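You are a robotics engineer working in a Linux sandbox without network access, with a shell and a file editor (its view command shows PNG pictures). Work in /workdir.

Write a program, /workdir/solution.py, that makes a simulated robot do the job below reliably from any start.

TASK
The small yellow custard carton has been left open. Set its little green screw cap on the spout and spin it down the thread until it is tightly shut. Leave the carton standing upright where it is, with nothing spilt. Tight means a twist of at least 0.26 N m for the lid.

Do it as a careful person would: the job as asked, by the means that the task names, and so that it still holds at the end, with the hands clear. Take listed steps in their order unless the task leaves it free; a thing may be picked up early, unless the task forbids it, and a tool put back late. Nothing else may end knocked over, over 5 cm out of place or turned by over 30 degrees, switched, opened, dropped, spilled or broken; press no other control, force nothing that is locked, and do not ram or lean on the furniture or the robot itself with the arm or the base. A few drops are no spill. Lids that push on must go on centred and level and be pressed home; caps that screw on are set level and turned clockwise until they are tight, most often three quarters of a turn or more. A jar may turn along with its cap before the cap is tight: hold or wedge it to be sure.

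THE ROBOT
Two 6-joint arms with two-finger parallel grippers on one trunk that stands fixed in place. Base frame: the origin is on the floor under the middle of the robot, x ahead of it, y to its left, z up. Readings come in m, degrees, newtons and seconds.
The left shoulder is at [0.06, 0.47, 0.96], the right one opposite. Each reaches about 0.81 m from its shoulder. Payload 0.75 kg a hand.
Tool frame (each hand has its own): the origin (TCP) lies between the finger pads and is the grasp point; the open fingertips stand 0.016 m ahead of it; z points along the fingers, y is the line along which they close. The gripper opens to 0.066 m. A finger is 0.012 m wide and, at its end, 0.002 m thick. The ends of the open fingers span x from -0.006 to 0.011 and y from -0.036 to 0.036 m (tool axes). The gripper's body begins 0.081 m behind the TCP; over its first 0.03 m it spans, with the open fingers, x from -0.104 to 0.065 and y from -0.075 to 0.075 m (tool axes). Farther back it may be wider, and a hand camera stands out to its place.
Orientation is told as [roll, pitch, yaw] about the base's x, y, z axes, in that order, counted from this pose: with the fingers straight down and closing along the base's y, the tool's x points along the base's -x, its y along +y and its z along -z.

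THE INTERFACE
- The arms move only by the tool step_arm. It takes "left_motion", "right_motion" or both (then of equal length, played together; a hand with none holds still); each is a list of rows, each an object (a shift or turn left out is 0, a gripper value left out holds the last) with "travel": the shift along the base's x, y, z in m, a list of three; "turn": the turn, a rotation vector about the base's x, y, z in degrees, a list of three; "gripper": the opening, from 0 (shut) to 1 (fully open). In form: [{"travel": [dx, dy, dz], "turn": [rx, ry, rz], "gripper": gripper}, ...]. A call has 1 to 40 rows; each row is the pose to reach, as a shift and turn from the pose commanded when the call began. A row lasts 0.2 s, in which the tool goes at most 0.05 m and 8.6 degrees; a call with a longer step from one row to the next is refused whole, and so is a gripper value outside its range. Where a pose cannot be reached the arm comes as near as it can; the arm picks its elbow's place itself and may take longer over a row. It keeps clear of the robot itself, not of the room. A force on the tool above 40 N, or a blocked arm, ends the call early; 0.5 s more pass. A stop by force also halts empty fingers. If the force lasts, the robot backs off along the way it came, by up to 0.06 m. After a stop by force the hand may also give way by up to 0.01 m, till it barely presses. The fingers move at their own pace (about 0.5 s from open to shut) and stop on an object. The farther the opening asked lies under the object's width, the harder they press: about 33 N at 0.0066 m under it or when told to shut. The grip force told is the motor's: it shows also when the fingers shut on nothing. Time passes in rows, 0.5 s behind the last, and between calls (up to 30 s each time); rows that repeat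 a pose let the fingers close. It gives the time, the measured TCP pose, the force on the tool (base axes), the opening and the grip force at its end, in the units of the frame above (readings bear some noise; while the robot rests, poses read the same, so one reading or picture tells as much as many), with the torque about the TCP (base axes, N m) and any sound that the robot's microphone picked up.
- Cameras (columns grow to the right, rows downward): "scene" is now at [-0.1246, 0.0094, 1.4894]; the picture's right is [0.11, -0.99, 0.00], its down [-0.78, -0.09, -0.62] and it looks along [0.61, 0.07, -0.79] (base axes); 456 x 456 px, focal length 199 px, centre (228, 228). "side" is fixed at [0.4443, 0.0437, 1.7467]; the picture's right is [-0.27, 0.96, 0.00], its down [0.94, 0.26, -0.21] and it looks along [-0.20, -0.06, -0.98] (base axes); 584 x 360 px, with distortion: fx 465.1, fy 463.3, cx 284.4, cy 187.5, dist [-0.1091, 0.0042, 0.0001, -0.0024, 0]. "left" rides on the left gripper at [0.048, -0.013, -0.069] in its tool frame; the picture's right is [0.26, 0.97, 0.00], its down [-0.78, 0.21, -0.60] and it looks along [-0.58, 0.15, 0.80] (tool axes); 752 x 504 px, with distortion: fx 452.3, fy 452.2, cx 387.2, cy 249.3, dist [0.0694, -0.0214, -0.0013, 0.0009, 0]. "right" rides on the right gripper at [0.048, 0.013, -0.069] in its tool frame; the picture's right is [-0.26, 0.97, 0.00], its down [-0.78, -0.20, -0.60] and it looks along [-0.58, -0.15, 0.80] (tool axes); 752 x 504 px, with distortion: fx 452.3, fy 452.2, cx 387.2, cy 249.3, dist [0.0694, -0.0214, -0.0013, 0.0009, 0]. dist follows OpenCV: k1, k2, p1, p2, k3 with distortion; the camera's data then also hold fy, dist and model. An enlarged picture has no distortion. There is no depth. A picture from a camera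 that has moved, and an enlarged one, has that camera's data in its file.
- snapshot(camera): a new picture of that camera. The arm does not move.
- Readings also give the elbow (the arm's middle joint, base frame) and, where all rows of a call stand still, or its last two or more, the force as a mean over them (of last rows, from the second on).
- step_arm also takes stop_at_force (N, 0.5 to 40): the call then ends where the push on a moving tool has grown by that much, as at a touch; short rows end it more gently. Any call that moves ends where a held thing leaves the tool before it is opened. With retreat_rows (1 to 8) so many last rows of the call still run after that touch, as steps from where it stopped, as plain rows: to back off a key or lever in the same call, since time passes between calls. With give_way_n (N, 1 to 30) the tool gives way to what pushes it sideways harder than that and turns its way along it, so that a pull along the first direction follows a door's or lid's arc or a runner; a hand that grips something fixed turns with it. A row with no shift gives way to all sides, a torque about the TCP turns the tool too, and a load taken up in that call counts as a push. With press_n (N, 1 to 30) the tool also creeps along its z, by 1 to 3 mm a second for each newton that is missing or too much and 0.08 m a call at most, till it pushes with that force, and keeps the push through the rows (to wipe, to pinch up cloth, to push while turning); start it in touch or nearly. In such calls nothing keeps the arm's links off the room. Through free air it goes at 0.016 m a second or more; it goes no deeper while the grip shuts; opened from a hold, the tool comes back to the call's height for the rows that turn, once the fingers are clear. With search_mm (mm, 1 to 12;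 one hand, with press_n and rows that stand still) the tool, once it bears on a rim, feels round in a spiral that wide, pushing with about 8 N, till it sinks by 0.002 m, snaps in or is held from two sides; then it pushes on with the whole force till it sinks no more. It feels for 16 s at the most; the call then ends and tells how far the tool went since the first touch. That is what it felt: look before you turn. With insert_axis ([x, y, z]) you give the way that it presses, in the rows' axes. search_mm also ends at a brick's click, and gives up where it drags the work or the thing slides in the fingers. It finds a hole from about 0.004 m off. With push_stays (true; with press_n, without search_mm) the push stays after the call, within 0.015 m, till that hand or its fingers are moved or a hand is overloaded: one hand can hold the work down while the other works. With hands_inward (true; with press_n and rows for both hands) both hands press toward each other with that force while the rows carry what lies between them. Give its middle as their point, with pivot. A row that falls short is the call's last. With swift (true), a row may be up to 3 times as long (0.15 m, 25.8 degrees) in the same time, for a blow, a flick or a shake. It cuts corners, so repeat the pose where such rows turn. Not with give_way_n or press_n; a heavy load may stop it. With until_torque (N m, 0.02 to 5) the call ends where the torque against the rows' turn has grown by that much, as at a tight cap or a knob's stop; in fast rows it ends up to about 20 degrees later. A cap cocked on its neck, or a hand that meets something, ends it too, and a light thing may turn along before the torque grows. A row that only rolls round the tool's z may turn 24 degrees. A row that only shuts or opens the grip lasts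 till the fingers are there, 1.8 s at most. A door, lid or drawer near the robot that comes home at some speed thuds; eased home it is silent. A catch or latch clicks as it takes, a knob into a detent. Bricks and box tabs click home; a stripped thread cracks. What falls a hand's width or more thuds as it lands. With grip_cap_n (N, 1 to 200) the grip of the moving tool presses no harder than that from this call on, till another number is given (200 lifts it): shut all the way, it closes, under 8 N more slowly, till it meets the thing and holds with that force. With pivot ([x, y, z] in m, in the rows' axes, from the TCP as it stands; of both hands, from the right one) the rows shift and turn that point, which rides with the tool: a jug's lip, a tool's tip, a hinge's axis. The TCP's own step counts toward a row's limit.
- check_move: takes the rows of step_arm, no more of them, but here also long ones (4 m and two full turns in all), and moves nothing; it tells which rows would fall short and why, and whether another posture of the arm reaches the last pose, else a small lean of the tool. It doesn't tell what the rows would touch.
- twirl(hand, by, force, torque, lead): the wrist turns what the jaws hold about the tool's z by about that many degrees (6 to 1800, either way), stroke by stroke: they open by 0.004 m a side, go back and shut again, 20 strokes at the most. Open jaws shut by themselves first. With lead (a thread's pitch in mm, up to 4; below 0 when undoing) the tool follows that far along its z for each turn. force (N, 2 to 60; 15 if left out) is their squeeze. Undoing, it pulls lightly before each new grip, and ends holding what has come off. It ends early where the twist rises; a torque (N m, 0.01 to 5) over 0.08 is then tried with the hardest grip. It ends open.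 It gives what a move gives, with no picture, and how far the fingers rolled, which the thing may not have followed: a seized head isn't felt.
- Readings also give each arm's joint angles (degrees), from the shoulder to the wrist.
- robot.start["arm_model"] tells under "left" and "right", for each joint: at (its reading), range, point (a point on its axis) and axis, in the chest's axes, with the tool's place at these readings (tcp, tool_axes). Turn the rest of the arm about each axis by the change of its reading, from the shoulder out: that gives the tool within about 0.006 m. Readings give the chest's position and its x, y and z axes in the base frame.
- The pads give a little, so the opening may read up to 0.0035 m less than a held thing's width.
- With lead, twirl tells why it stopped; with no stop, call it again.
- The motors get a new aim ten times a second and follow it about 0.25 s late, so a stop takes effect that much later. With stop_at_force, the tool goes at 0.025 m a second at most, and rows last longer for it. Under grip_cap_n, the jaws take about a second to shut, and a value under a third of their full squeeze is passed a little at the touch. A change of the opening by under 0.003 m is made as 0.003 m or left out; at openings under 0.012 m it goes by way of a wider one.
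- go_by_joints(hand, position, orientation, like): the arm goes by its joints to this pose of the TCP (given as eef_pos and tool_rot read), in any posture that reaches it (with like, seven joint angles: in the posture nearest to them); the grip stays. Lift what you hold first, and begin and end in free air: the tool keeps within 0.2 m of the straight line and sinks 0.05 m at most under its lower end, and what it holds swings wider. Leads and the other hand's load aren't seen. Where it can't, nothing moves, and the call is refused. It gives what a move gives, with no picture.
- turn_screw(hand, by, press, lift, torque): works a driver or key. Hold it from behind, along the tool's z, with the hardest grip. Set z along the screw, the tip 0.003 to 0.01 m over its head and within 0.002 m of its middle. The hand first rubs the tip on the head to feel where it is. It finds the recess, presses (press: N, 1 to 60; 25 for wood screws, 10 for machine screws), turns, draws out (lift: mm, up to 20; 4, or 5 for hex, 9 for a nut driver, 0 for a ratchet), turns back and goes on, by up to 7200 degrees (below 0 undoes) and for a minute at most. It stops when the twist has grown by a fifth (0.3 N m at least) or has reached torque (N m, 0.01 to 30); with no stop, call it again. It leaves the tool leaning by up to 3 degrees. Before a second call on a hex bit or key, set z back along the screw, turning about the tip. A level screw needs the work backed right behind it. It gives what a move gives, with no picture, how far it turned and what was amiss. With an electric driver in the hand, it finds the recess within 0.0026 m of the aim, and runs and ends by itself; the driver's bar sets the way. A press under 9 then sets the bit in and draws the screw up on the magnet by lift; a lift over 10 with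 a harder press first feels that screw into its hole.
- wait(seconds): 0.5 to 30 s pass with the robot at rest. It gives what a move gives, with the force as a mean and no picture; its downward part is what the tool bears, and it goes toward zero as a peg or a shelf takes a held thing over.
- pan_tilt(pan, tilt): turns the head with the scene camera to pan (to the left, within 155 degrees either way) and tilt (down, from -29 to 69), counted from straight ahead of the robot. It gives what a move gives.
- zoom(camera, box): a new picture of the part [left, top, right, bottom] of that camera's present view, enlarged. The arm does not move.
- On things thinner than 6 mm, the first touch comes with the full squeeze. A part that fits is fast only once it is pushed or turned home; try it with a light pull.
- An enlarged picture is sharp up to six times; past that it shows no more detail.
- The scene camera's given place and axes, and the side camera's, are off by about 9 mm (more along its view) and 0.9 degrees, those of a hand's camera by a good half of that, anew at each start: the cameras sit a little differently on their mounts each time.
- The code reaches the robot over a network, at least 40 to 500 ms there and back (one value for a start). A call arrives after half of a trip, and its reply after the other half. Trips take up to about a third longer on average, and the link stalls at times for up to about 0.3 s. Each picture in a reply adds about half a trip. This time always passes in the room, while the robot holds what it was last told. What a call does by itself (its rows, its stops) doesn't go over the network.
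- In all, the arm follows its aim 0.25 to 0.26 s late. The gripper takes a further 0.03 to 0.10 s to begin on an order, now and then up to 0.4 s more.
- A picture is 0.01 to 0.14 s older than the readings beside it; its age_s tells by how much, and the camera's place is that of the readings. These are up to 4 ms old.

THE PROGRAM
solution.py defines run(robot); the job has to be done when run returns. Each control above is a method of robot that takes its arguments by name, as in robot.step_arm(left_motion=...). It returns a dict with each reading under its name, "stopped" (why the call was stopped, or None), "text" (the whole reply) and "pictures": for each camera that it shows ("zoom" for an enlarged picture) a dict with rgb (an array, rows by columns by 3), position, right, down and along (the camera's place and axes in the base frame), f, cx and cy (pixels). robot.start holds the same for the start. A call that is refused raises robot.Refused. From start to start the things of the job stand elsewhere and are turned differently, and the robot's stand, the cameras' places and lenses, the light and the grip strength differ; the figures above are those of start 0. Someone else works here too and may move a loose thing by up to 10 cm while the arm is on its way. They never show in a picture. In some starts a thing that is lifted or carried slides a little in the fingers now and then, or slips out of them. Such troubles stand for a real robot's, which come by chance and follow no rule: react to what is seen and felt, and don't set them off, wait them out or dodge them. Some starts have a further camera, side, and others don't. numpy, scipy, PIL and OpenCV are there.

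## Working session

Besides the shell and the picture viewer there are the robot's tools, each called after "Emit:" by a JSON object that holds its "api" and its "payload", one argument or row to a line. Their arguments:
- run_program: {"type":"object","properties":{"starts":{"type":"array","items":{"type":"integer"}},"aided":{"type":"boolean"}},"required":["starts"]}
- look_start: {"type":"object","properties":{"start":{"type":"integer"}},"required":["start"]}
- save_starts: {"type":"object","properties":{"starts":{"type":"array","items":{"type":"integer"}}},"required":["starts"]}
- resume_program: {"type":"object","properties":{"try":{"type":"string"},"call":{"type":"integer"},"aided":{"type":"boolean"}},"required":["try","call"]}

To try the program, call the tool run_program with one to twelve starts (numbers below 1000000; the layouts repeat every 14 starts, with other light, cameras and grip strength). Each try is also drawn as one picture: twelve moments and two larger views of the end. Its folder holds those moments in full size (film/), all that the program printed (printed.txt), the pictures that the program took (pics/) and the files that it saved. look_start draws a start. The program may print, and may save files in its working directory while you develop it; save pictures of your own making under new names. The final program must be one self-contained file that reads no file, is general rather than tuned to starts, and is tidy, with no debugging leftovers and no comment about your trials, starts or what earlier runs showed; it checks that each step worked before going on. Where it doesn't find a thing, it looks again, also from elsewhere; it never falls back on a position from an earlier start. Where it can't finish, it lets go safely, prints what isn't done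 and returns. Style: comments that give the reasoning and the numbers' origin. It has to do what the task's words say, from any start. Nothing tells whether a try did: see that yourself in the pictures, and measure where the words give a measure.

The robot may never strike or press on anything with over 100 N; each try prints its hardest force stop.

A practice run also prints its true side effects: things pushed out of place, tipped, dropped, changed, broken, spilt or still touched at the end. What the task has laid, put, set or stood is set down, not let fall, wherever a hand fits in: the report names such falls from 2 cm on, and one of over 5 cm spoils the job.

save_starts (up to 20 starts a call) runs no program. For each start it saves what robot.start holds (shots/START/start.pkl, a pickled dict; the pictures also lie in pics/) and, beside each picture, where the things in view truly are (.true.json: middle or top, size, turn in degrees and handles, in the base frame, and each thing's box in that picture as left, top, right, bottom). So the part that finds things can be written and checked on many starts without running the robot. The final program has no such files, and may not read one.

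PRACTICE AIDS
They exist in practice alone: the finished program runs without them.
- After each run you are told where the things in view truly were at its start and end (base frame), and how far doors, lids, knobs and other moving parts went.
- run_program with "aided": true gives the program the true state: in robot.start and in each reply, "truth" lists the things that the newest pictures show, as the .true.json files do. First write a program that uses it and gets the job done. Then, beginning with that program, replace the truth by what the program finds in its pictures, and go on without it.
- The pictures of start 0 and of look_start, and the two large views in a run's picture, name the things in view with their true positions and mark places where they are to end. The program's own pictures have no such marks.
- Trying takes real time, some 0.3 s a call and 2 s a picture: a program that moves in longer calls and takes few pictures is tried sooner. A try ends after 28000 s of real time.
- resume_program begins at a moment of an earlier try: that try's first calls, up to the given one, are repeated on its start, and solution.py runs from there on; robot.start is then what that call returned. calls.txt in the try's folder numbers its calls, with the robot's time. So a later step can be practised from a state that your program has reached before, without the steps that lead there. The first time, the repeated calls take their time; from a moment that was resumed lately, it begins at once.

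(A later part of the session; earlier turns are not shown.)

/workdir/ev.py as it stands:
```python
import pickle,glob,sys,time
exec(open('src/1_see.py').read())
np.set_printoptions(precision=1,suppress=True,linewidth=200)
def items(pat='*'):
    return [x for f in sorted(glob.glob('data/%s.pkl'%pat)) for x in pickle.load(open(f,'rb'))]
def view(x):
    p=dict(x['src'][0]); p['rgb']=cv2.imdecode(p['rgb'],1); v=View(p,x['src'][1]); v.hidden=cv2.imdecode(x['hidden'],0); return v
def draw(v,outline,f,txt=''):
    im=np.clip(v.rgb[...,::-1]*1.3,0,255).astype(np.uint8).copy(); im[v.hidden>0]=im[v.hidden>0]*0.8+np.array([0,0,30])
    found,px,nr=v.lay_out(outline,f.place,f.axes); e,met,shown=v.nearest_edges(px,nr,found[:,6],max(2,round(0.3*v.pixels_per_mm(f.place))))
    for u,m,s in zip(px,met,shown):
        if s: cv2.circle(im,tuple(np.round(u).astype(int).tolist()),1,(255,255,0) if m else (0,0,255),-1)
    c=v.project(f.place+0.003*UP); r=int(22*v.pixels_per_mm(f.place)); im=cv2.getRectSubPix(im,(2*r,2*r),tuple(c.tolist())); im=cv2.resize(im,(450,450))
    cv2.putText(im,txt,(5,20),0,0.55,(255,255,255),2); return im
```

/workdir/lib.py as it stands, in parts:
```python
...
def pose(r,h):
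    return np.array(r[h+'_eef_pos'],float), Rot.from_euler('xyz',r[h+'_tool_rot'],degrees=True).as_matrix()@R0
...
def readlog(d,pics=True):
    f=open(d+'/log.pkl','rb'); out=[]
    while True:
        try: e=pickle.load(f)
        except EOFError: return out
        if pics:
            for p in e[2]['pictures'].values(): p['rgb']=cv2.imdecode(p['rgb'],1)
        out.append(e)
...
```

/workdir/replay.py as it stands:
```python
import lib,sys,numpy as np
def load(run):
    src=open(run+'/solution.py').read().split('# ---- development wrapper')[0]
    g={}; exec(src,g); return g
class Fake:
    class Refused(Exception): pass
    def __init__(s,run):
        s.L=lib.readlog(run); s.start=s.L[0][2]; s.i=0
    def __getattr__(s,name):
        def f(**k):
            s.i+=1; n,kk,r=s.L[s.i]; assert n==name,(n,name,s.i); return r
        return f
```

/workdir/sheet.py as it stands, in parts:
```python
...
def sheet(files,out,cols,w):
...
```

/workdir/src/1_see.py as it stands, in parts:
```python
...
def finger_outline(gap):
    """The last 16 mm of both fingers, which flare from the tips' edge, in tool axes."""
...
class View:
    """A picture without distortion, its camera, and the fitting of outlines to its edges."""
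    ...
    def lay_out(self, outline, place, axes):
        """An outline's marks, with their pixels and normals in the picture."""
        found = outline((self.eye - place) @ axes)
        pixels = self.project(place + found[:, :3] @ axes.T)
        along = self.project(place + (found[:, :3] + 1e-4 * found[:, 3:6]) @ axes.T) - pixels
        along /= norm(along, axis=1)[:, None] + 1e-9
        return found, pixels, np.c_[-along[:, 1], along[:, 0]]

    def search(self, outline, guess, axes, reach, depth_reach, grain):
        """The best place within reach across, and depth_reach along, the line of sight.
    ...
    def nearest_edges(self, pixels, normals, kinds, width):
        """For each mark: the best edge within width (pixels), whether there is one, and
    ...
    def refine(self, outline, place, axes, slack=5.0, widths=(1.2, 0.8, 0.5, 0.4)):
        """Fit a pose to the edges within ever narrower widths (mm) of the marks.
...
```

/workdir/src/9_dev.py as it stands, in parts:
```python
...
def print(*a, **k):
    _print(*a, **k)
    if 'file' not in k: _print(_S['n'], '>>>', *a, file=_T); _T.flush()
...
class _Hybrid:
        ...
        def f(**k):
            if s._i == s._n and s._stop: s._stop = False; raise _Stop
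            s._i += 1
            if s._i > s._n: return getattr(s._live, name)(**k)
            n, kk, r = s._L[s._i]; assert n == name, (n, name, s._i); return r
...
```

```bash
cd /workdir; python3 sumry.py 023; awk '$1>=33 && $1<=62' runs/023_start9/trace.txt | cut -c1-140; python3 show.py runs/023_start9 38 40 42 44
```

```text
023_start1 calls 220 turned 267.0 carton moved 12 (max 12) yaw -4 tilt 3 strokes 9 minq [[0.54, 0.71], [0.13, 0.74], [0.41, 0.43], [0.71, 0.75]] grip 16.5 [('9', 'the left camera does not show its fingers.')]
023_start13 calls 142 turned 266.0 carton moved 1 (max 2) yaw 6 tilt 0 strokes 6 minq [[0.88, 0.89], [0.67, 0.68], [0.43, 0.47], [0.83, 0.83]] grip 28.5 []
023_start8 calls 182 turned 269.0 carton moved 1 (max 10) yaw 0 tilt 2 strokes 9 minq [[0.89, 0.89], [0.65, 0.7], [0.5, 0.51], [0.68, 0.88]] grip 33.4 []
023_start9 calls 121 turned 0.0 carton moved 0 (max 1) yaw 0 tilt 0 strokes 1 minq [[0.86, 0.87], [0.72, 0.75], [0.0, 0.0], [0.7, 0.7]] grip 26.4 [('52', 'the cap does not show on the spout.'), ('64', 'the cap does not show on the spout.'), ('75', 'the cap does not show on the spout.'), ('86', 'the cap does not show on the spout.'), ('97', 'the cap does not show on the spout.'), ('108', 'the cap does not show on the spout.'), ('119', 'the cap does not show on the spout.')]
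34   L settle [ 543.3  109.4 1049.6] [ 1 48  3] err [-0.3 -0.1  0.2]
35   L move [ 543.9  108.4 1042.2] [ 1 48  3] err [-0.1 -1.5  0.3]
36     locate_capped q0.64 [ 549.2  109.9 1024.4] [-3.2 -3.3]  depth 4.6 lid [ 545  114 1024] y159 t0 cus [544 114 957] y-82 t0
37   L grip [ 543.6  108.9 1041.4] [ 2 48  3] gap 46.2 eff [ 0.3 -0.7 -2.2 -0.1  0.4] -0.07 lid [ 544  113 1024] y159 t0 cus [544 113 956] y
38   L move [ 542.7  107.4 1056.4] [ 2 48  2] err [-0.2 -0.8  1.5]
39   L settle [ 531.2  105.9 1054.7] [ 0 48  4] err [ 1.2 -0.3  0.6]
40     locate_capped q0.64 [ 549.5  111.  1024.9] [-3.6 -3.2]  depth 4.6 lid [ 544  113 1024] y159 t0 cus [544 113 956] y-82 t0
40     yaw 99
40 >>> The cap sits 4.6 mm deep on the spout.
40 == turn_cap 14.0 -56.0 55
41   L settle [ 532.2  129.7 1054.2] [-61  54   5] err [-1.8 -0.  -0.6]
42     locate_capped q0.11 [ 542.2   97.4 1014.4] [-1.7 -2.8]  depth 0.0 lid [ 544  113 1024] y159 t0 cus [544 113 956] y-82 t0
43   L move [ 527.2  139.4 1057.1] [-61  54   6] err [ 2.  -0.   2.9]
44     locate_capped q0.33 [ 537.7  103.5 1005.7] [-0.5 -3.4]  depth 4.4 lid [ 544  113 1024] y159 t0 cus [544 113 956] y-82 t0
45   L move [ 518.5  148.9 1056.8] [-61  54   5] err [-1.7 -0.2 -0.3]
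46     locate_capped q0.51 [ 537.3  102.7 1005.1] [-0.4 -3.3]  depth 4.5 lid [ 544  113 1024] y159 t0 cus [544 113 956] y-82 t0
46     yaw 96
47   L settle [ 514.4   95.3 1032.8] [ 6 56  9] err [ 1.1  0.2 -1.5]
48     locate_capped q0.14 [ 526.9   87.1 1001.9] [ 0.6 -2. ]  depth 4.5 lid [ 544  113 1024] y159 t0 cus [544 113 956] y-82 t0
49   L move [ 503.8   91.1 1034. ] [ 6 56 10] err [ 0.9 -0.6  1.2]
50     locate_capped q0.12 [ 507.5  108.8 1008.6] [10.  -0.4]  depth 2.9 lid [ 544  113 1024] y159 t0 cus [544 113 956] y-82 t0
51   L move [ 492.2   87.2 1035.1] [ 6 56  9] err [-0.1 -0.3  1.1]
52     locate_capped q0.24 [ 560.6  114.6 1034.2] [-0.1 -7. ]  depth 1.0 lid [ 544  113 1024] y159 t0 cus [544 113 956] y-82 t0
52 >>> Trouble: the cap does not show on the spout.
52 == survey
53   L move [ 452.3   75.2 1064.7] [ 6 56  9] err [0.1 0.3 2.2]
54   L move [ 295.9  421.  1131.6] [-19  26  -1] err [-4.1  1.  11.6]
56     locate_carton q0.70 [ 528.7  111.3 1032.2] [-1.9 -0.3] yaw 98  lid [ 544  113 1024] y159 t0 cus [544 113 956] y-82 t0
57   L move [ 512.1  147.9 1068.9] [-46  54   0] err [ 3.6 -0.3 -9.1]
59   L move [ 507.7  149.4 1076.6] [-47  56   1] err [-0.8  1.2  7.2]
60     locate_capped q0.01 [ 532.4   97.9 1024.4] [1.9 2.8]  depth 4.6 lid [ 544  113 1024] y159 t0 cus [544 113 956] y-82 t0
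61   L move [ 497.1  157.9 1081.1] [-48  56   1] err [-2.3 -0.2  4.5]
62     locate_capped q0.03 [ 540.2  103.4 1006. ] [-0.4 -3. ]  depth 7.6 lid [ 544  113 1024] y159 t0 cus [544 113 956] y-82 t0
```

```bash
cd /workdir && awk '$1>=63 && $1<=64' runs/023_start9/trace.txt | cut -c1-140; python3 show.py runs/023_start9 44 46 62 64; grep -v "^[0-9]*   [LR] " runs/023_start1/trace.txt | head -22 | cut -c1-150
```

```text
63   L move [ 489.2  167.3 1087.1] [-46  57   0] err [0.4 0.8 6. ]
64     locate_capped q0.01 [ 535.7  116.3 1024.2] [-0.  -0.1]  depth 4.6 lid [ 544  113 1024] y159 t0 cus [544 113 956] y-82 t0
64 >>> Trouble: the cap does not show on the spout.
64 == survey
9 >>> Trouble: the left camera does not show its fingers.
18 == survey
21     locate_carton q0.75 [ 520.5  -31.5 1041.6] [-1.5  0.1] yaw -6  - cus [527 -32 956] y173 t0
21 == pick right Grasp(room=np.float64(0.02791568448860214), heading=np.float64(5.286038350327807), lean=45)
25     cap_outline q0.91 [461.7 -41.2 893.2] [-2.5 -0.3]   lid [460 -50 895] y90 t0 cus [527 -32 956] y173 t0
27     cap_outline q0.97 [460.3 -40.6 893.1] [-2.4 -0.6]   lid [460 -50 895] y90 t0 cus [527 -32 956] y173 t0
32     cap_outline q0.93 [459.7 -40.9 892.7] [-2.4 -0.5]   lid [460 -50 895] y90 t0 cus [527 -32 956] y173 t0
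35     cap_outline q0.92 [460.5 -40.7 909.3] [-2.4 -0.3]   lid [461 -50 912] y89 t0 cus [527 -32 956] y173 t0
35 == seat_cap
41     cap_outline q0.94 [ 514.2  -46.7 1064.2] [-0.1 -0.3]   lid [ 514  -53 1068] y108 t2 cus [527 -32 956] y173 t0
41     spout_outline q0.13 [ 550.2   -0.1 1036.7] [-4.4 -0.3]   lid [ 514  -53 1068] y108 t2 cus [527 -32 956] y173 t0
43     cap_outline q0.96 [ 504.5  -50.6 1067.2] [-0.5 -0.3]   lid [ 504  -57 1071] y109 t2 cus [527 -32 956] y173 t0
43     spout_outline q0.74 [ 529.7  -25.6 1024.7] [-1.5 -0.2]   lid [ 504  -57 1071] y109 t2 cus [527 -32 956] y173 t0
45     cap_outline q0.98 [ 529.8  -24.3 1039.9] [-1.6 -0.3]   lid [ 530  -31 1043] y109 t1 cus [527 -32 956] y173 t0
45     spout_outline q0.74 [ 527.6  -25.1 1024.6] [-1.6 -0. ]   lid [ 530  -31 1043] y109 t1 cus [527 -32 956] y173 t0
49     cap_outline q0.85 [ 526.1  -25.6 1031.5] [-1.2  0.3]   lid [ 526  -32 1035] y108 t1 cus [527 -32 956] y173 t0
49     spout_outline q0.78 [ 527.4  -25.1 1025. ] [-1.3  0.1]   lid [ 526  -32 1035] y108 t1 cus [527 -32 956] y173 t0
56     locate_capped q0.57 [ 527.5  -24.6 1020.8] [-2.  -0.1]  depth 4.6 lid [ 527  -32 1024] y108 t0 cus [527 -32 957] y172 t0
60     locate_capped q0.58 [ 527.3  -25.1 1020.9] [-2.3 -0.3]  depth 4.6 lid [ 526  -32 1024] y108 t0 cus [526 -32 956] y172 t0
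60     yaw 171
60 >>> The cap sits 4.6 mm deep on the spout.
60 == turn_cap 74.0 4.0 55
```

View /workdir/v/a.png

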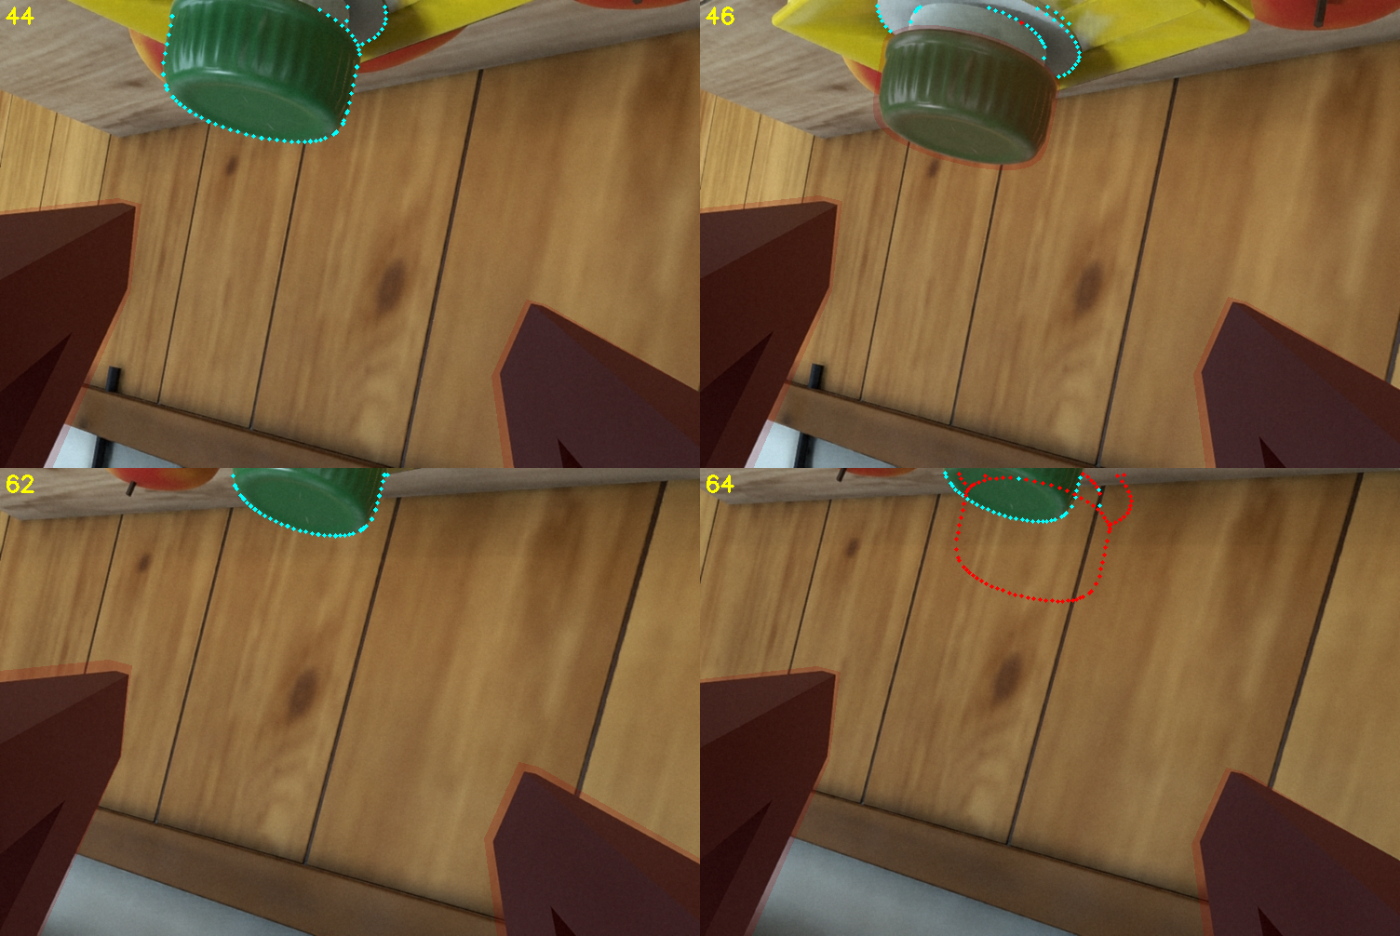

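```bash
cd /workdir && cat > t_cal.py <<'E'
exec(open('ev.py').read())
import lib,sheet
ims=[]
for run in sys.argv[1:]:
    L=lib.readlog('runs/'+run); last=None; out=[]
    for i,(n,k,r) in enumerate(L[:22]):
        if n=='zoom': break
        if 'left_eef_pos' in r: last=r
        if n=='snapshot' and k['camera'] in('left','right'):
            h=k['camera']; v=View(r['pictures'][h]); o=finger_outline(last[h+'_finger_gap']); p,R=lib.pose(last,h)
            rough=v.search(o,p,R,0.016,0.016,0.4); f=v.refine(o,rough.place,rough.axes,slack=0.01)
            out.append('%d%s %.2f %s'%(i,h[0],f.quality,((f.place-p)@R*1e3)))
            if f.quality<0.75:
                im=v.rgb[...,::-1].astype(np.uint8).copy(); found,px,nr=v.lay_out(o,f.place,f.axes); e,met,shown=v.nearest_edges(px,nr,found[:,6],2)
                for u,m in zip(px,met): cv2.circle(im,tuple(np.round(u).astype(int).tolist()),2,(255,255,0) if m else (0,0,255),-1)
                ims.append(im[60:330,80:680])
    print(run,*out,sep=' | ')
if ims: sheet.sheet(ims[:6],'v/a.png',2,600)
E
python3 t_cal.py 023_start1 023_start8 023_start9 023_start13 020_start10 019_start2
```

```text
023_start1 | 3l 0.65 [-0.4 -0.3  6.5] | 5l 0.53 [-2.3 -0.4  8.9] | 7l 0.72 [-0.8  0.   6.2] | 9l 0.68 [-1.2 -0.3  6.8] | 11l 0.65 [-0.4  0.2  6.6] | 13l 0.55 [-2.6 -1.   9. ] | 15l 0.55 [-0.8 -0.2  6.1] | 17l 0.78 [-0.9  0.2  6.6] | 18r 1.00 [ 5.9  0.8 -3.8]
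023_start8 | 3l 0.93 [-2.8  3.7  1.1] | 4r 0.78 [-7.9 -3.9 -3.6]
023_start9 | 3l 0.72 [ 3.8 -2.  -0.6] | 5l 0.98 [ 3.6 -2.3 -0.4] | 6r 0.82 [ 1.   1.5 -4.2]
023_start13 | 3l 0.83 [-2.1 -0.6  0.6] | 4r 0.82 [ 1.8 -3.3 -6.7]
020_start10 | 3l 0.72 [ 3.  -1.9  6.2] | 5l 0.90 [ 3.2 -1.7  6.1] | 6r 0.83 [-6.3 -1.5 12.5]
019_start2 | 3l 0.98 [-1.1 -0.3  7. ] | 4r 1.00 [ 2.6 -4.6 -2.4]
```

View /workdir/v/a.png

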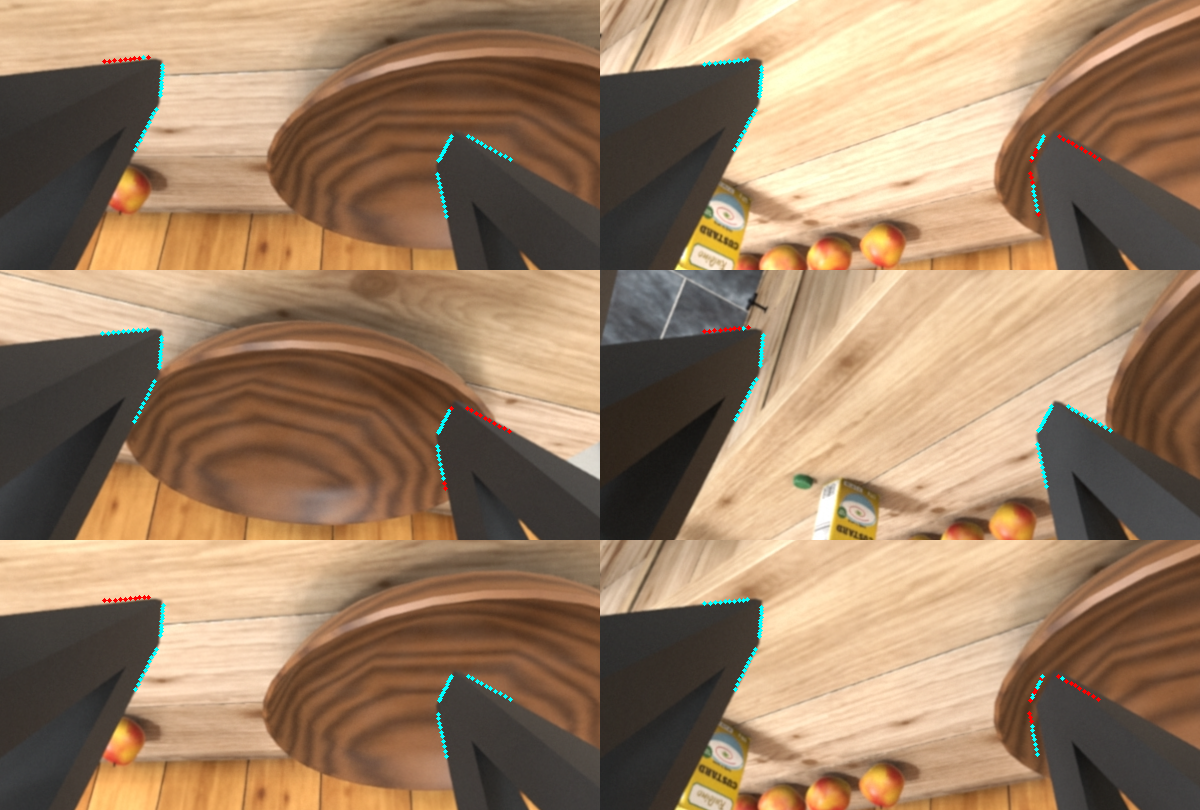

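```bash
cd /workdir; wc -l src/*; cat src/1_see.py
```

```text
  435 src/1_see.py
  191 src/2_arm.py
  156 src/3_plan.py
  499 src/4_job.py
   73 src/9_dev.py
 1354 total
"""Screw the green cap onto the open custard carton.

The head camera finds carton and cap. One hand sets the cap on the spout under its own
camera and screws it down in strokes, while the other holds the carton against the twist.
The spout lies beyond the reach of an upright tool, so the turning hand leans, and each
stroke is an arc of the whole hand about the spout.

Lengths are in metres and angles in degrees, unless a name says otherwise.
"""
from collections import namedtuple
from contextlib import suppress

import cv2
import numpy as np
from scipy.ndimage import map_coordinates
from scipy.spatial.transform import Rotation


class Trouble(Exception):
    """A step did not work out."""


# ---------------------------------------------------------------- geometry

UP = np.array([0.0, 0.0, 1.0])
FINGERS_DOWN = np.diag([-1.0, 1.0, -1.0])  # the tool's axes when it reads [0, 0, 0]
norm = np.linalg.norm


def unit(v):
    return np.asarray(v, float) / norm(v)


def level(heading):
    """The level direction with this heading."""
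    return np.array([np.cos(np.radians(heading)), np.sin(np.radians(heading)), 0.0])


def heading_of(v):
    return np.degrees(np.arctan2(v[1], v[0]))


def wrap(angle, period=360):
    return (angle + period / 2) % period - period / 2


def turn(vector):
    return cv2.Rodrigues(np.radians(vector))[0]


def turn_vector(R):
    return Rotation.from_matrix(R).as_rotvec(degrees=True)


def angle_between(a, b):
    return np.degrees(np.arctan2(norm(np.cross(a, b)), a @ b))


def swing(a, b):
    """The shortest turn that takes direction a to direction b."""
    axis = np.cross(a, b)
    return turn(axis / max(norm(axis), 1e-12) * angle_between(a, b))


def upright(axis=UP, yaw=0.0):
    """The axes (columns) of a thing that stands along axis and is turned by yaw."""
    return swing(UP, axis) @ turn(yaw * UP)


def orient(heading, lean, axis=UP):
    """Tool axes with the fingers leaning from straight down toward heading.

    They close level, and the camera hangs on the low side, from where it sees under the cap.
    """
    return upright(axis, heading) @ turn([0.0, -lean, 0.0]) @ FINGERS_DOWN


# ---------------------------------------------------------------- shapes
# All sizes were measured in enlarged hand-camera pictures. An outline is a list of marks on
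# the edges that an eye (given in the thing's own axes) sees: point, tangent, kind of edge.
# The tangents run anticlockwise round the dark, green or yellow side of their edge.

DARK, GREEN, YELLOW, SHARP = range(4)
# Mixes of red, green and blue that rise from a dark or a green side to whatever lies behind it.
MIXES = np.array([[0.33, 0.33, 0.33], [1, -0.5, 0]], np.float32)

# Height and radius along the cap's wall and rounded shoulder, from its lower rim.
CAP_PROFILE = np.array([(0.0, 0.01354), (0.00799, 0.01338), (0.00922, 0.01323),
                        (0.01021, 0.01279), (0.01079, 0.01216), (0.01089, 0.01174)])
CAP_RADIUS, CAP_HEIGHT = CAP_PROFILE[0, 1], CAP_PROFILE[-1, 0]
# Spout and carton are told from the middle of the spout's rim.
BORE, RIM, NECK_FOOT, NECK_HEIGHT = 0.00958, 0.0110, 0.01069, 0.01004
FLANGE, FLANGE_THICKNESS = 0.01629, 0.00106
CARTON_HEIGHT = 0.133
CARTON_HALF = np.array([0.0355, 0.022, 0.061])
CARTON_MIDDLE = (CARTON_HALF[2] - CARTON_HEIGHT) * UP
# How far the cap's rim lies under the spout's: set on the thread, and screwed down.
SEATED, DOWN = 0.0046, 0.0074
PITCH = 0.004
# The middle of the fingertips' edge in tool axes, and half its length.
TIP, TIP_HALF = np.array([0.003, 0.0, 0.016]), 0.005
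# A finger's span in x, and in y from its pad, at two places along z; 0.5 mm is added all round.
FINGER_HULL = (((-0.0025, 0.0085), (-0.0005, 0.002), 0.0165), ((-0.013, 0.015), (0.002, 0.0155), -0.016))

CIRCLE = np.array([level(a) for a in range(0, 360, 6)])
AROUND = np.cross(UP, CIRCLE)


def marks(points, tangents, kind):
    return np.c_[points, np.broadcast_to(tangents, np.shape(points)), np.full(len(points), kind)]


def in_sight(eye, outline, radius, low, high):
    """The marks that a cylinder about the z axis does not hide."""
    points = outline[:, :3]
    rays = (eye - points) / norm(eye - points, axis=1)[:, None]
    way = points[:, None] + np.linspace(0.001, 0.05, 50)[:, None] * rays[:, None]
    inside = (norm(way[..., :2], axis=2) < radius) & (way[..., 2] > low) & (way[..., 2] < high)
    return outline[~inside.any(1)]


def flanks(eye, radius, low, high, kind):
    """The two straight edges of a cylinder about the z axis."""
    half = np.degrees(np.arccos(min(1.0, radius / norm(eye[:2]))))
    heights = np.outer(np.linspace(low, high, 6), UP)
    return np.concatenate([marks(radius * level(heading_of(eye) + side * half) + heights,
                                 side * UP, kind) for side in (1, -1)])


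def cap_outline(eye):
    """The lower rim on the near side, and on the far side where the sight grazes the shoulder."""
    wall = CAP_PROFILE[:, 1, None] * CIRCLE[:, None] + np.outer(CAP_PROFILE[:, 0], UP)
    outward = ((eye - wall) * CIRCLE[:, None]).sum(2)
    grazed = np.arctan2(eye[2] - wall[..., 2], -outward).argmin(1)
    points = wall[np.arange(len(wall)), np.where(outward[:, 0] > 0, 0, grazed)]
    return np.r_[marks(points, AROUND, GREEN), flanks(eye, 0.01346, 0.0015, 0.008, GREEN)]


def spout_outline(eye):
    def ring(radius, height, kind=SHARP):
        return marks(radius * CIRCLE + height * UP, AROUND, kind)

    near = CIRCLE @ level(heading_of(eye))
    return np.r_[ring(BORE, 0, DARK), ring(RIM, 0), ring(NECK_FOOT, -NECK_HEIGHT)[near > 0.25],
                 in_sight(eye, ring(FLANGE, -NECK_HEIGHT), RIM + 0.001, -NECK_HEIGHT, 0.001),
                 ring(FLANGE, -NECK_HEIGHT - FLANGE_THICKNESS)[near > 0.6],
                 flanks(eye, (RIM + NECK_FOOT) / 2, 0.001 - NECK_HEIGHT, -0.001, SHARP)]


def capped_outline(depth):
    """The cap, and what shows of the spout when the cap sits that deep on it."""
    def outline(eye):
        spout = spout_outline(eye - depth * UP)
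        spout[:, 2] += depth
        below = in_sight(eye, spout[spout[:, 2] < 0], CAP_RADIUS + 0.0003, 0, CAP_HEIGHT)
        return np.r_[cap_outline(eye), below]
    return outline


def carton_outline(eye):
    faces = [side * axis for axis in np.eye(3) for side in (1, -1)]
    seen = [(eye - CARTON_MIDDLE - face * CARTON_HALF) @ face > 0 for face in faces]
    edges = []
    for face in np.array(faces)[seen]:
        for neighbour, both in zip(faces, seen):
            along = np.cross(face, neighbour)
            if along.any() and not (both and along.sum() < 0):
                seen_length = 2 * abs(along @ CARTON_HALF) * norm(np.cross(along, unit(eye)))
                steps = np.linspace(-0.92, 0.92, 2 + int(seen_length / 0.004))
                points = CARTON_MIDDLE + (face + neighbour + np.outer(steps, along)) * CARTON_HALF
                edges.append(marks(points, along, SHARP if both else YELLOW))
    return np.concatenate(edges)


def carton_part(drop):
    """The carton's edges down to this far under its top."""
    def outline(eye):
        edges = carton_outline(eye)
        return edges[edges[:, 2] > CARTON_MIDDLE[2] + CARTON_HALF[2] - drop]
    return outline


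def finger_outline(gap):
    """The last 16 mm of both fingers, which flare from the tips' edge, in tool axes."""
    near, far = TIP + [TIP_HALF, gap / 2, 0], TIP + [-TIP_HALF, gap / 2, 0]
    outer = near + [0, 0.00145, 0]
    lines = ((far + [-0.0053, 0.0013, -0.016], far), (far, near),
             (outer, outer + [0.0033, 0.0067, -0.016]))
    steps = np.linspace(0.15, 0.85, 10)
    outline = np.concatenate([marks((a + np.outer(steps, b - a)) * [1, side, 1],
                                    -side * unit(b - a) * [1, side, 1], DARK)
                              for side in (1, -1) for a, b in lines])
    return lambda eye: outline


# ---------------------------------------------------------------- seeing

class Fit(namedtuple('Fit', 'quality place axes')):
    """A thing's pose. Its quality is the share of the outline's marks that meet an edge."""

    @property
    def axis(self):
        return self.axes[:, 2]

    @property
    def yaw(self):
        return heading_of(self.axes[:, 0])


def quality_of(fit):
    return fit.quality


def slopes(image, blur):
    return np.gradient(cv2.GaussianBlur(image, (0, 0), blur), axis=(1, 0))


def yellowness(rgb):
    """Unlike wood, yellow holds nearly as much green as red, and hardly any blue."""
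    r, g, b = np.moveaxis(cv2.GaussianBlur(rgb, (0, 0), 0.6), 2, 0)
    return (np.minimum(g, r) - 0.5 * r - b) / (g + 20)


def edge_response(kind, gx, gy, nx, ny):
    """How well the edge (gx, gy) in a picture agrees with a mark whose normal is (nx, ny)."""
    if kind == SHARP:  # no side is known, so such edges are kept at twice their angle
        nx, ny = nx * nx - ny * ny, 2 * nx * ny
    return gx * nx + gy * ny - (0.6 if kind == SHARP else 1.0) * np.abs(gx * ny - gy * nx)


class View:
    """A picture without distortion, its camera, and the fitting of outlines to its edges."""

    def __init__(self, picture, shift=0.0):
        self.f, self.centre = float(picture['f']), np.array([picture['cx'], picture['cy']], float)
        self.eye = np.array(picture['position'], float) + shift
        self.axes = np.array([picture['right'], picture['down'], picture['along']], float)
        rgb = np.asarray(picture['rgb'])
        self.size = np.array(rgb.shape[1::-1])
        if picture.get('dist') is not None:
            lens, plain = (np.array([[self.f, 0, self.centre[0]], [0, fy, self.centre[1]], [0, 0, 1]])
                           for fy in (picture.get('fy', self.f), self.f))
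            maps = cv2.initUndistortRectifyMap(lens, np.array(picture['dist'], float), None, plain,
                                               rgb.shape[1::-1], cv2.CV_32FC1)
            rgb = cv2.remap(rgb, *maps, cv2.INTER_LINEAR, borderMode=cv2.BORDER_REPLICATE)
        self.rgb = rgb.astype(np.float32)
        self.hidden = np.zeros(rgb.shape[:2], np.uint8)
        self.shrunk = {}

        gx, gy = slopes(self.rgb, 1.2)
        light = cv2.blur(self.rgb.mean(2), (41, 41)) + 15
        self.edges = [(gx @ mix / light, gy @ mix / light) for mix in MIXES]
        self.edges.append(slopes(-yellowness(self.rgb), 1.0))
        # The glossy carton mirrors the white spout, but softly. A real edge is steeper when
        # looked at finely than widely; the median slope stands for the camera's grain.
        xx, yy, xy = (gx * gx).sum(2), (gy * gy).sum(2), (gx * gy).sum(2)
        fine = np.sqrt(xx + yy) + 1e-6
        wide = np.sqrt(sum((g * g).sum(2) for g in slopes(self.rgb, 3.5)))
        sharp = np.maximum(fine - 1.2 * wide, 0) / max(np.median(fine), 0.3)
        weight = 0.05 * sharp ** 2 / (sharp ** 2 + 2.25) * (1 + 0.02 * sharp) / fine ** 2
        self.edges.append((weight * (xx - yy), weight * 2 * xy))

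    def project(self, points):
        seen = (points - self.eye) @ self.axes.T
        return self.centre + self.f * seen[..., :2] / np.maximum(seen[..., 2:], 1e-3)

    def ray(self, pixel):
        return np.r_[(pixel - self.centre) / self.f, 1] @ self.axes

    def distance(self, point):
        return (point - self.eye) @ self.axes[2]

    def pixels_per_mm(self, point):
        return 1e-3 * self.f / max(self.distance(point), 0.02)

    def at_height(self, pixel, height):
        ray = self.ray(pixel)
        return self.eye + ray * (height - self.eye[2]) / min(ray[2], -1e-3)

    def hide(self, points):
        """Leave out the edges behind the convex thing that has these corners."""
        hull = cv2.convexHull(np.clip(self.project(points), -9999, 9999).astype(np.int32))
        cv2.fillConvexPoly(self.hidden, hull, 1)
        self.shrunk = {}

    def hide_cap(self, cap):
        hull = np.concatenate([(r + 0.0008) * CIRCLE + z * 1.07 * UP for z, r in CAP_PROFILE])
        self.hide(cap.place + hull @ cap.axes.T)

    def hide_fingers(self, place, axes, gap):
        corners = np.array([(x, gap / 2 + y, z) for xs, ys, z in FINGER_HULL for x in xs for y in ys])
        for side in (1, -1):
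            self.hide(place + corners * [1, side, 1] @ axes.T)

    def lay_out(self, outline, place, axes):
        """An outline's marks, with their pixels and normals in the picture."""
        found = outline((self.eye - place) @ axes)
        pixels = self.project(place + found[:, :3] @ axes.T)
        along = self.project(place + (found[:, :3] + 1e-4 * found[:, 3:6]) @ axes.T) - pixels
        along /= norm(along, axis=1)[:, None] + 1e-9
        return found, pixels, np.c_[-along[:, 1], along[:, 0]]

    def search(self, outline, guess, axes, reach, depth_reach, grain):
        """The best place within reach across, and depth_reach along, the line of sight.

        The picture is shrunk to pixels of about grain (mm); each mark then votes for all the
        shifts that put it on an edge. Votes level off, so one strong edge cannot win alone.
        """
        distance, scale = max(self.distance(guess), 0.02), self.pixels_per_mm(guess)
        shrink = min(1.0, 1 / (grain * scale))
        m = int(1e3 * reach * scale * shrink)
        pad = 2 * m + 2
        if (shrink, m) not in self.shrunk:
            self.shrunk[shrink, m] = [[np.pad(cv2.GaussianBlur(cv2.resize(
                g * (1 - self.hidden) / shrink, None, fx=shrink, fy=shrink,
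                interpolation=cv2.INTER_AREA), (0, 0), 0.9), pad) for g in pair]
                for pair in self.edges]
        best = Fit(-1.0, guess, axes)
        # Steps of 2 % in distance keep a thing's edges within about a shrunk pixel.
        steps = int(min(depth_reach / distance, 0.3) / 0.02)
        for farther in np.exp(0.02 * np.arange(-steps, steps + 1)):
            place = self.eye + (guess - self.eye) * farther
            found, pixels, normals = self.lay_out(outline, place, axes)
            votes = np.zeros((2 * m + 1, 2 * m + 1), np.float32)
            corners = np.round((pixels + 0.5) * shrink - 0.5).astype(int) + pad - m
            for (x, y), normal, kind in zip(corners, normals.astype(np.float32),
                                            found[:, 6].astype(int)):
                gx, gy = (g[y:y + 2 * m + 1, x:x + 2 * m + 1] for g in self.shrunk[shrink, m][kind])
                if min(x, y) >= 0 and gx.shape == votes.shape:
                    votes += 1 - 1 / (1 + np.maximum(edge_response(kind, gx, gy, *normal), 0) / 0.025)
            quality = votes.max() / len(found)
            if quality > best.quality:
                y, x = np.unravel_index(votes.argmax(), votes.shape)
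                pixel_size = 1e-3 / shrink / self.pixels_per_mm(place + axes @ found[:, :3].mean(0))
                best = Fit(quality, place + pixel_size * np.array([x - m, y - m]) @ self.axes[:2], axes)
        return best

    def nearest_edges(self, pixels, normals, kinds, width):
        """For each mark: the best edge within width (pixels), whether there is one, and
        whether the mark is in view at all."""
        offsets = np.arange(-width, width + 0.01, 0.5)
        across = pixels[:, None] + offsets[:, None] * normals[:, None]
        g = np.zeros(across.shape[:2])
        for kind in set(kinds.astype(int)):
            these = kinds == kind
            gx, gy = (map_coordinates(e, across[these].T[::-1], order=1).T for e in self.edges[kind])
            g[these] = edge_response(kind, gx, gy, normals[these, :1], normals[these, 1:])
        inner = g[:, 1:-1]
        peaks = (inner > g[:, :-2]) & (inner >= g[:, 2:]) & (inner > 0.012)
        i = (peaks * np.minimum(inner, 0.1) * (1 - 0.6 * np.abs(offsets[1:-1]) / width)).argmax(1) + 1
        before, top, after = (g[np.arange(len(g)), i + k] for k in (-1, 0, 1))
        offset = offsets[i] + 0.25 * (before - after) / np.minimum(before - 2 * top + after, -1e-6)
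        shown = ((pixels > width + 3) & (pixels < self.size - width - 3)).all(1)
        shown &= map_coordinates(self.hidden, pixels.T[::-1], order=0) == 0
        return pixels + offset[:, None] * normals, peaks.any(1) & shown, shown

    def refine(self, outline, place, axes, slack=5.0, widths=(1.2, 0.8, 0.5, 0.4)):
        """Fit a pose to the edges within ever narrower widths (mm) of the marks.

        slack tells by how many degrees the axes given may be off.
        """
        scale, turned = self.pixels_per_mm(place), np.zeros(3)
        for width in widths:
            found, pixels, normals = self.lay_out(outline, place, axes)
            edges, met, shown = self.nearest_edges(pixels, normals, found[:, 6],
                                                   max(2, round(width * scale)))
            # How far (mm) each mark misses its edge, and how that changes per mm and per degree.
            arms = found[:, :3] @ axes.T
            nudges = [*1e-3 * np.eye(3), *(np.cross(np.radians(axis), arms) for axis in np.eye(3))]
            rates = np.transpose([((self.project(place + arms + 0.01 * nudge) - pixels) * normals).sum(1)
                                  for nudge in nudges]) / 0.01 / scale
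            first = misses = np.where(met, ((pixels - edges) * normals).sum(1) / scale, 0)
            stiffness = np.repeat([0.01, width / 4 / slack], 3) ** 2
            for _ in range(10):  # least squares, in which stray edges count ever less
                weighted = rates.T * met / (1 + (misses / max(width / 5, 0.4 / scale)) ** 2)
                step = -np.linalg.solve(weighted @ rates + np.diag(stiffness),
                                        weighted @ first + stiffness * np.r_[0, 0, 0, turned])
                misses = first + rates @ step
            place, axes, turned = place + 1e-3 * step[:3], turn(step[3:]) @ axes, turned + step[3:]
        met &= np.abs(misses) < max(0.4 * width, 0.6 / scale)
        # Cap and spout are judged apart, so that a clear cap cannot vouch for the spout.
        parts = [part for part in (found[:, 6] == GREEN, found[:, 6] != GREEN) if part.any()]
        return Fit(min(met[part].sum() / max(shown[part].sum(), 30) for part in parts), place, axes)

    def locate(self, outline, guess, axis, reach, slack=5.0):
        """The pose of a small round thing within reach of guess."""
        rough = self.search(outline, guess, upright(axis), reach, reach, 0.4)
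        return max((self.refine(outline, place, rough.axes, slack) for place in (guess, rough.place)),
                   key=quality_of)

    def locate_carton(self, part, guess, yaws, reach, axis=UP):
        """The carton's pose, sought by the part of it that is sure to be in the picture.

        Its walls bulge and its corners are round, hence the wide bands.
        """
        rough = max((self.search(part, guess, upright(axis, yaw), reach, reach, 1.6)
                     for yaw in yaws), key=quality_of)
        return self.refine(carton_outline, rough.place, rough.axes, 4.0, (5, 3.5, 2.5, 2.5))

    def locate_capped(self, guess, axis, reach):
        """The cap on the spout, and how deep it sits."""
        def refined(start, depth, *widths):
            return self.refine(capped_outline(depth), start.place, start.axes, 3.0, widths)

        cap = self.locate(cap_outline, guess, axis, reach, 2.0)
        fits = [(refined(cap, depth, 0.6, 0.4), depth) for depth in np.arange(0, DOWN + 0.001, 0.0005)]
        # In the shade the cap's rim may mislead, so it is also sought together with the flange.
        fits += [(self.locate(capped_outline(depth), guess, axis, reach, 3.0), depth)
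                 for depth in np.linspace(SEATED, DOWN, 5)]
        best, depth = max(fits, key=lambda fit: fit[0].quality)
        depths = depth + np.linspace(-0.0004, 0.0004, 9)
        qualities = np.array([refined(best, depth, 0.3).quality for depth in depths])
        depth = np.average(depths, weights=np.maximum(qualities - qualities.max() + 0.08, 0))
        return refined(best, depth, 0.3, 0.3), depth

    def carton_yaw(self, rim, axis):
        """The heading (0 to 180) of the carton's length, from its top's edges round the spout."""
        yaws, top = np.arange(0, 180, 3), carton_part(0.001)
        votes = np.array([self.search(top, rim, upright(axis, yaw), 0.001, 0, 0.8).quality
                          for yaw in yaws])
        offsets = wrap(yaws - yaws[votes.argmax()], 180)
        weights = np.maximum(votes - 0.7 * votes.max(), 0) * (np.abs(offsets) < 10) + 1e-12
        return yaws[votes.argmax()] + np.average(offsets, weights=weights)

    def patches(self, kind):
        """Green or yellow patches as (middle pixel, area in pixels), the largest first."""
        r, g, b = np.moveaxis(cv2.GaussianBlur(self.rgb, (0, 0), 0.6), 2, 0)
        if kind == GREEN:
            mask = g - np.maximum(r, b) > 0.12 * (g + 15)
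        else:
            mask = (yellowness(self.rgb) > 0.04) & (g > 40)
        mask = cv2.morphologyEx(mask.astype(np.uint8), cv2.MORPH_CLOSE, np.ones((5, 5), np.uint8))
        _, _, stats, _ = cv2.connectedComponentsWithStats(mask)
        found = [(s[:2] + (s[2:4] - 1) / 2, s[4]) for s in stats[1:] if s[4] >= 6]
        return sorted(found, key=lambda patch: -patch[1])
```

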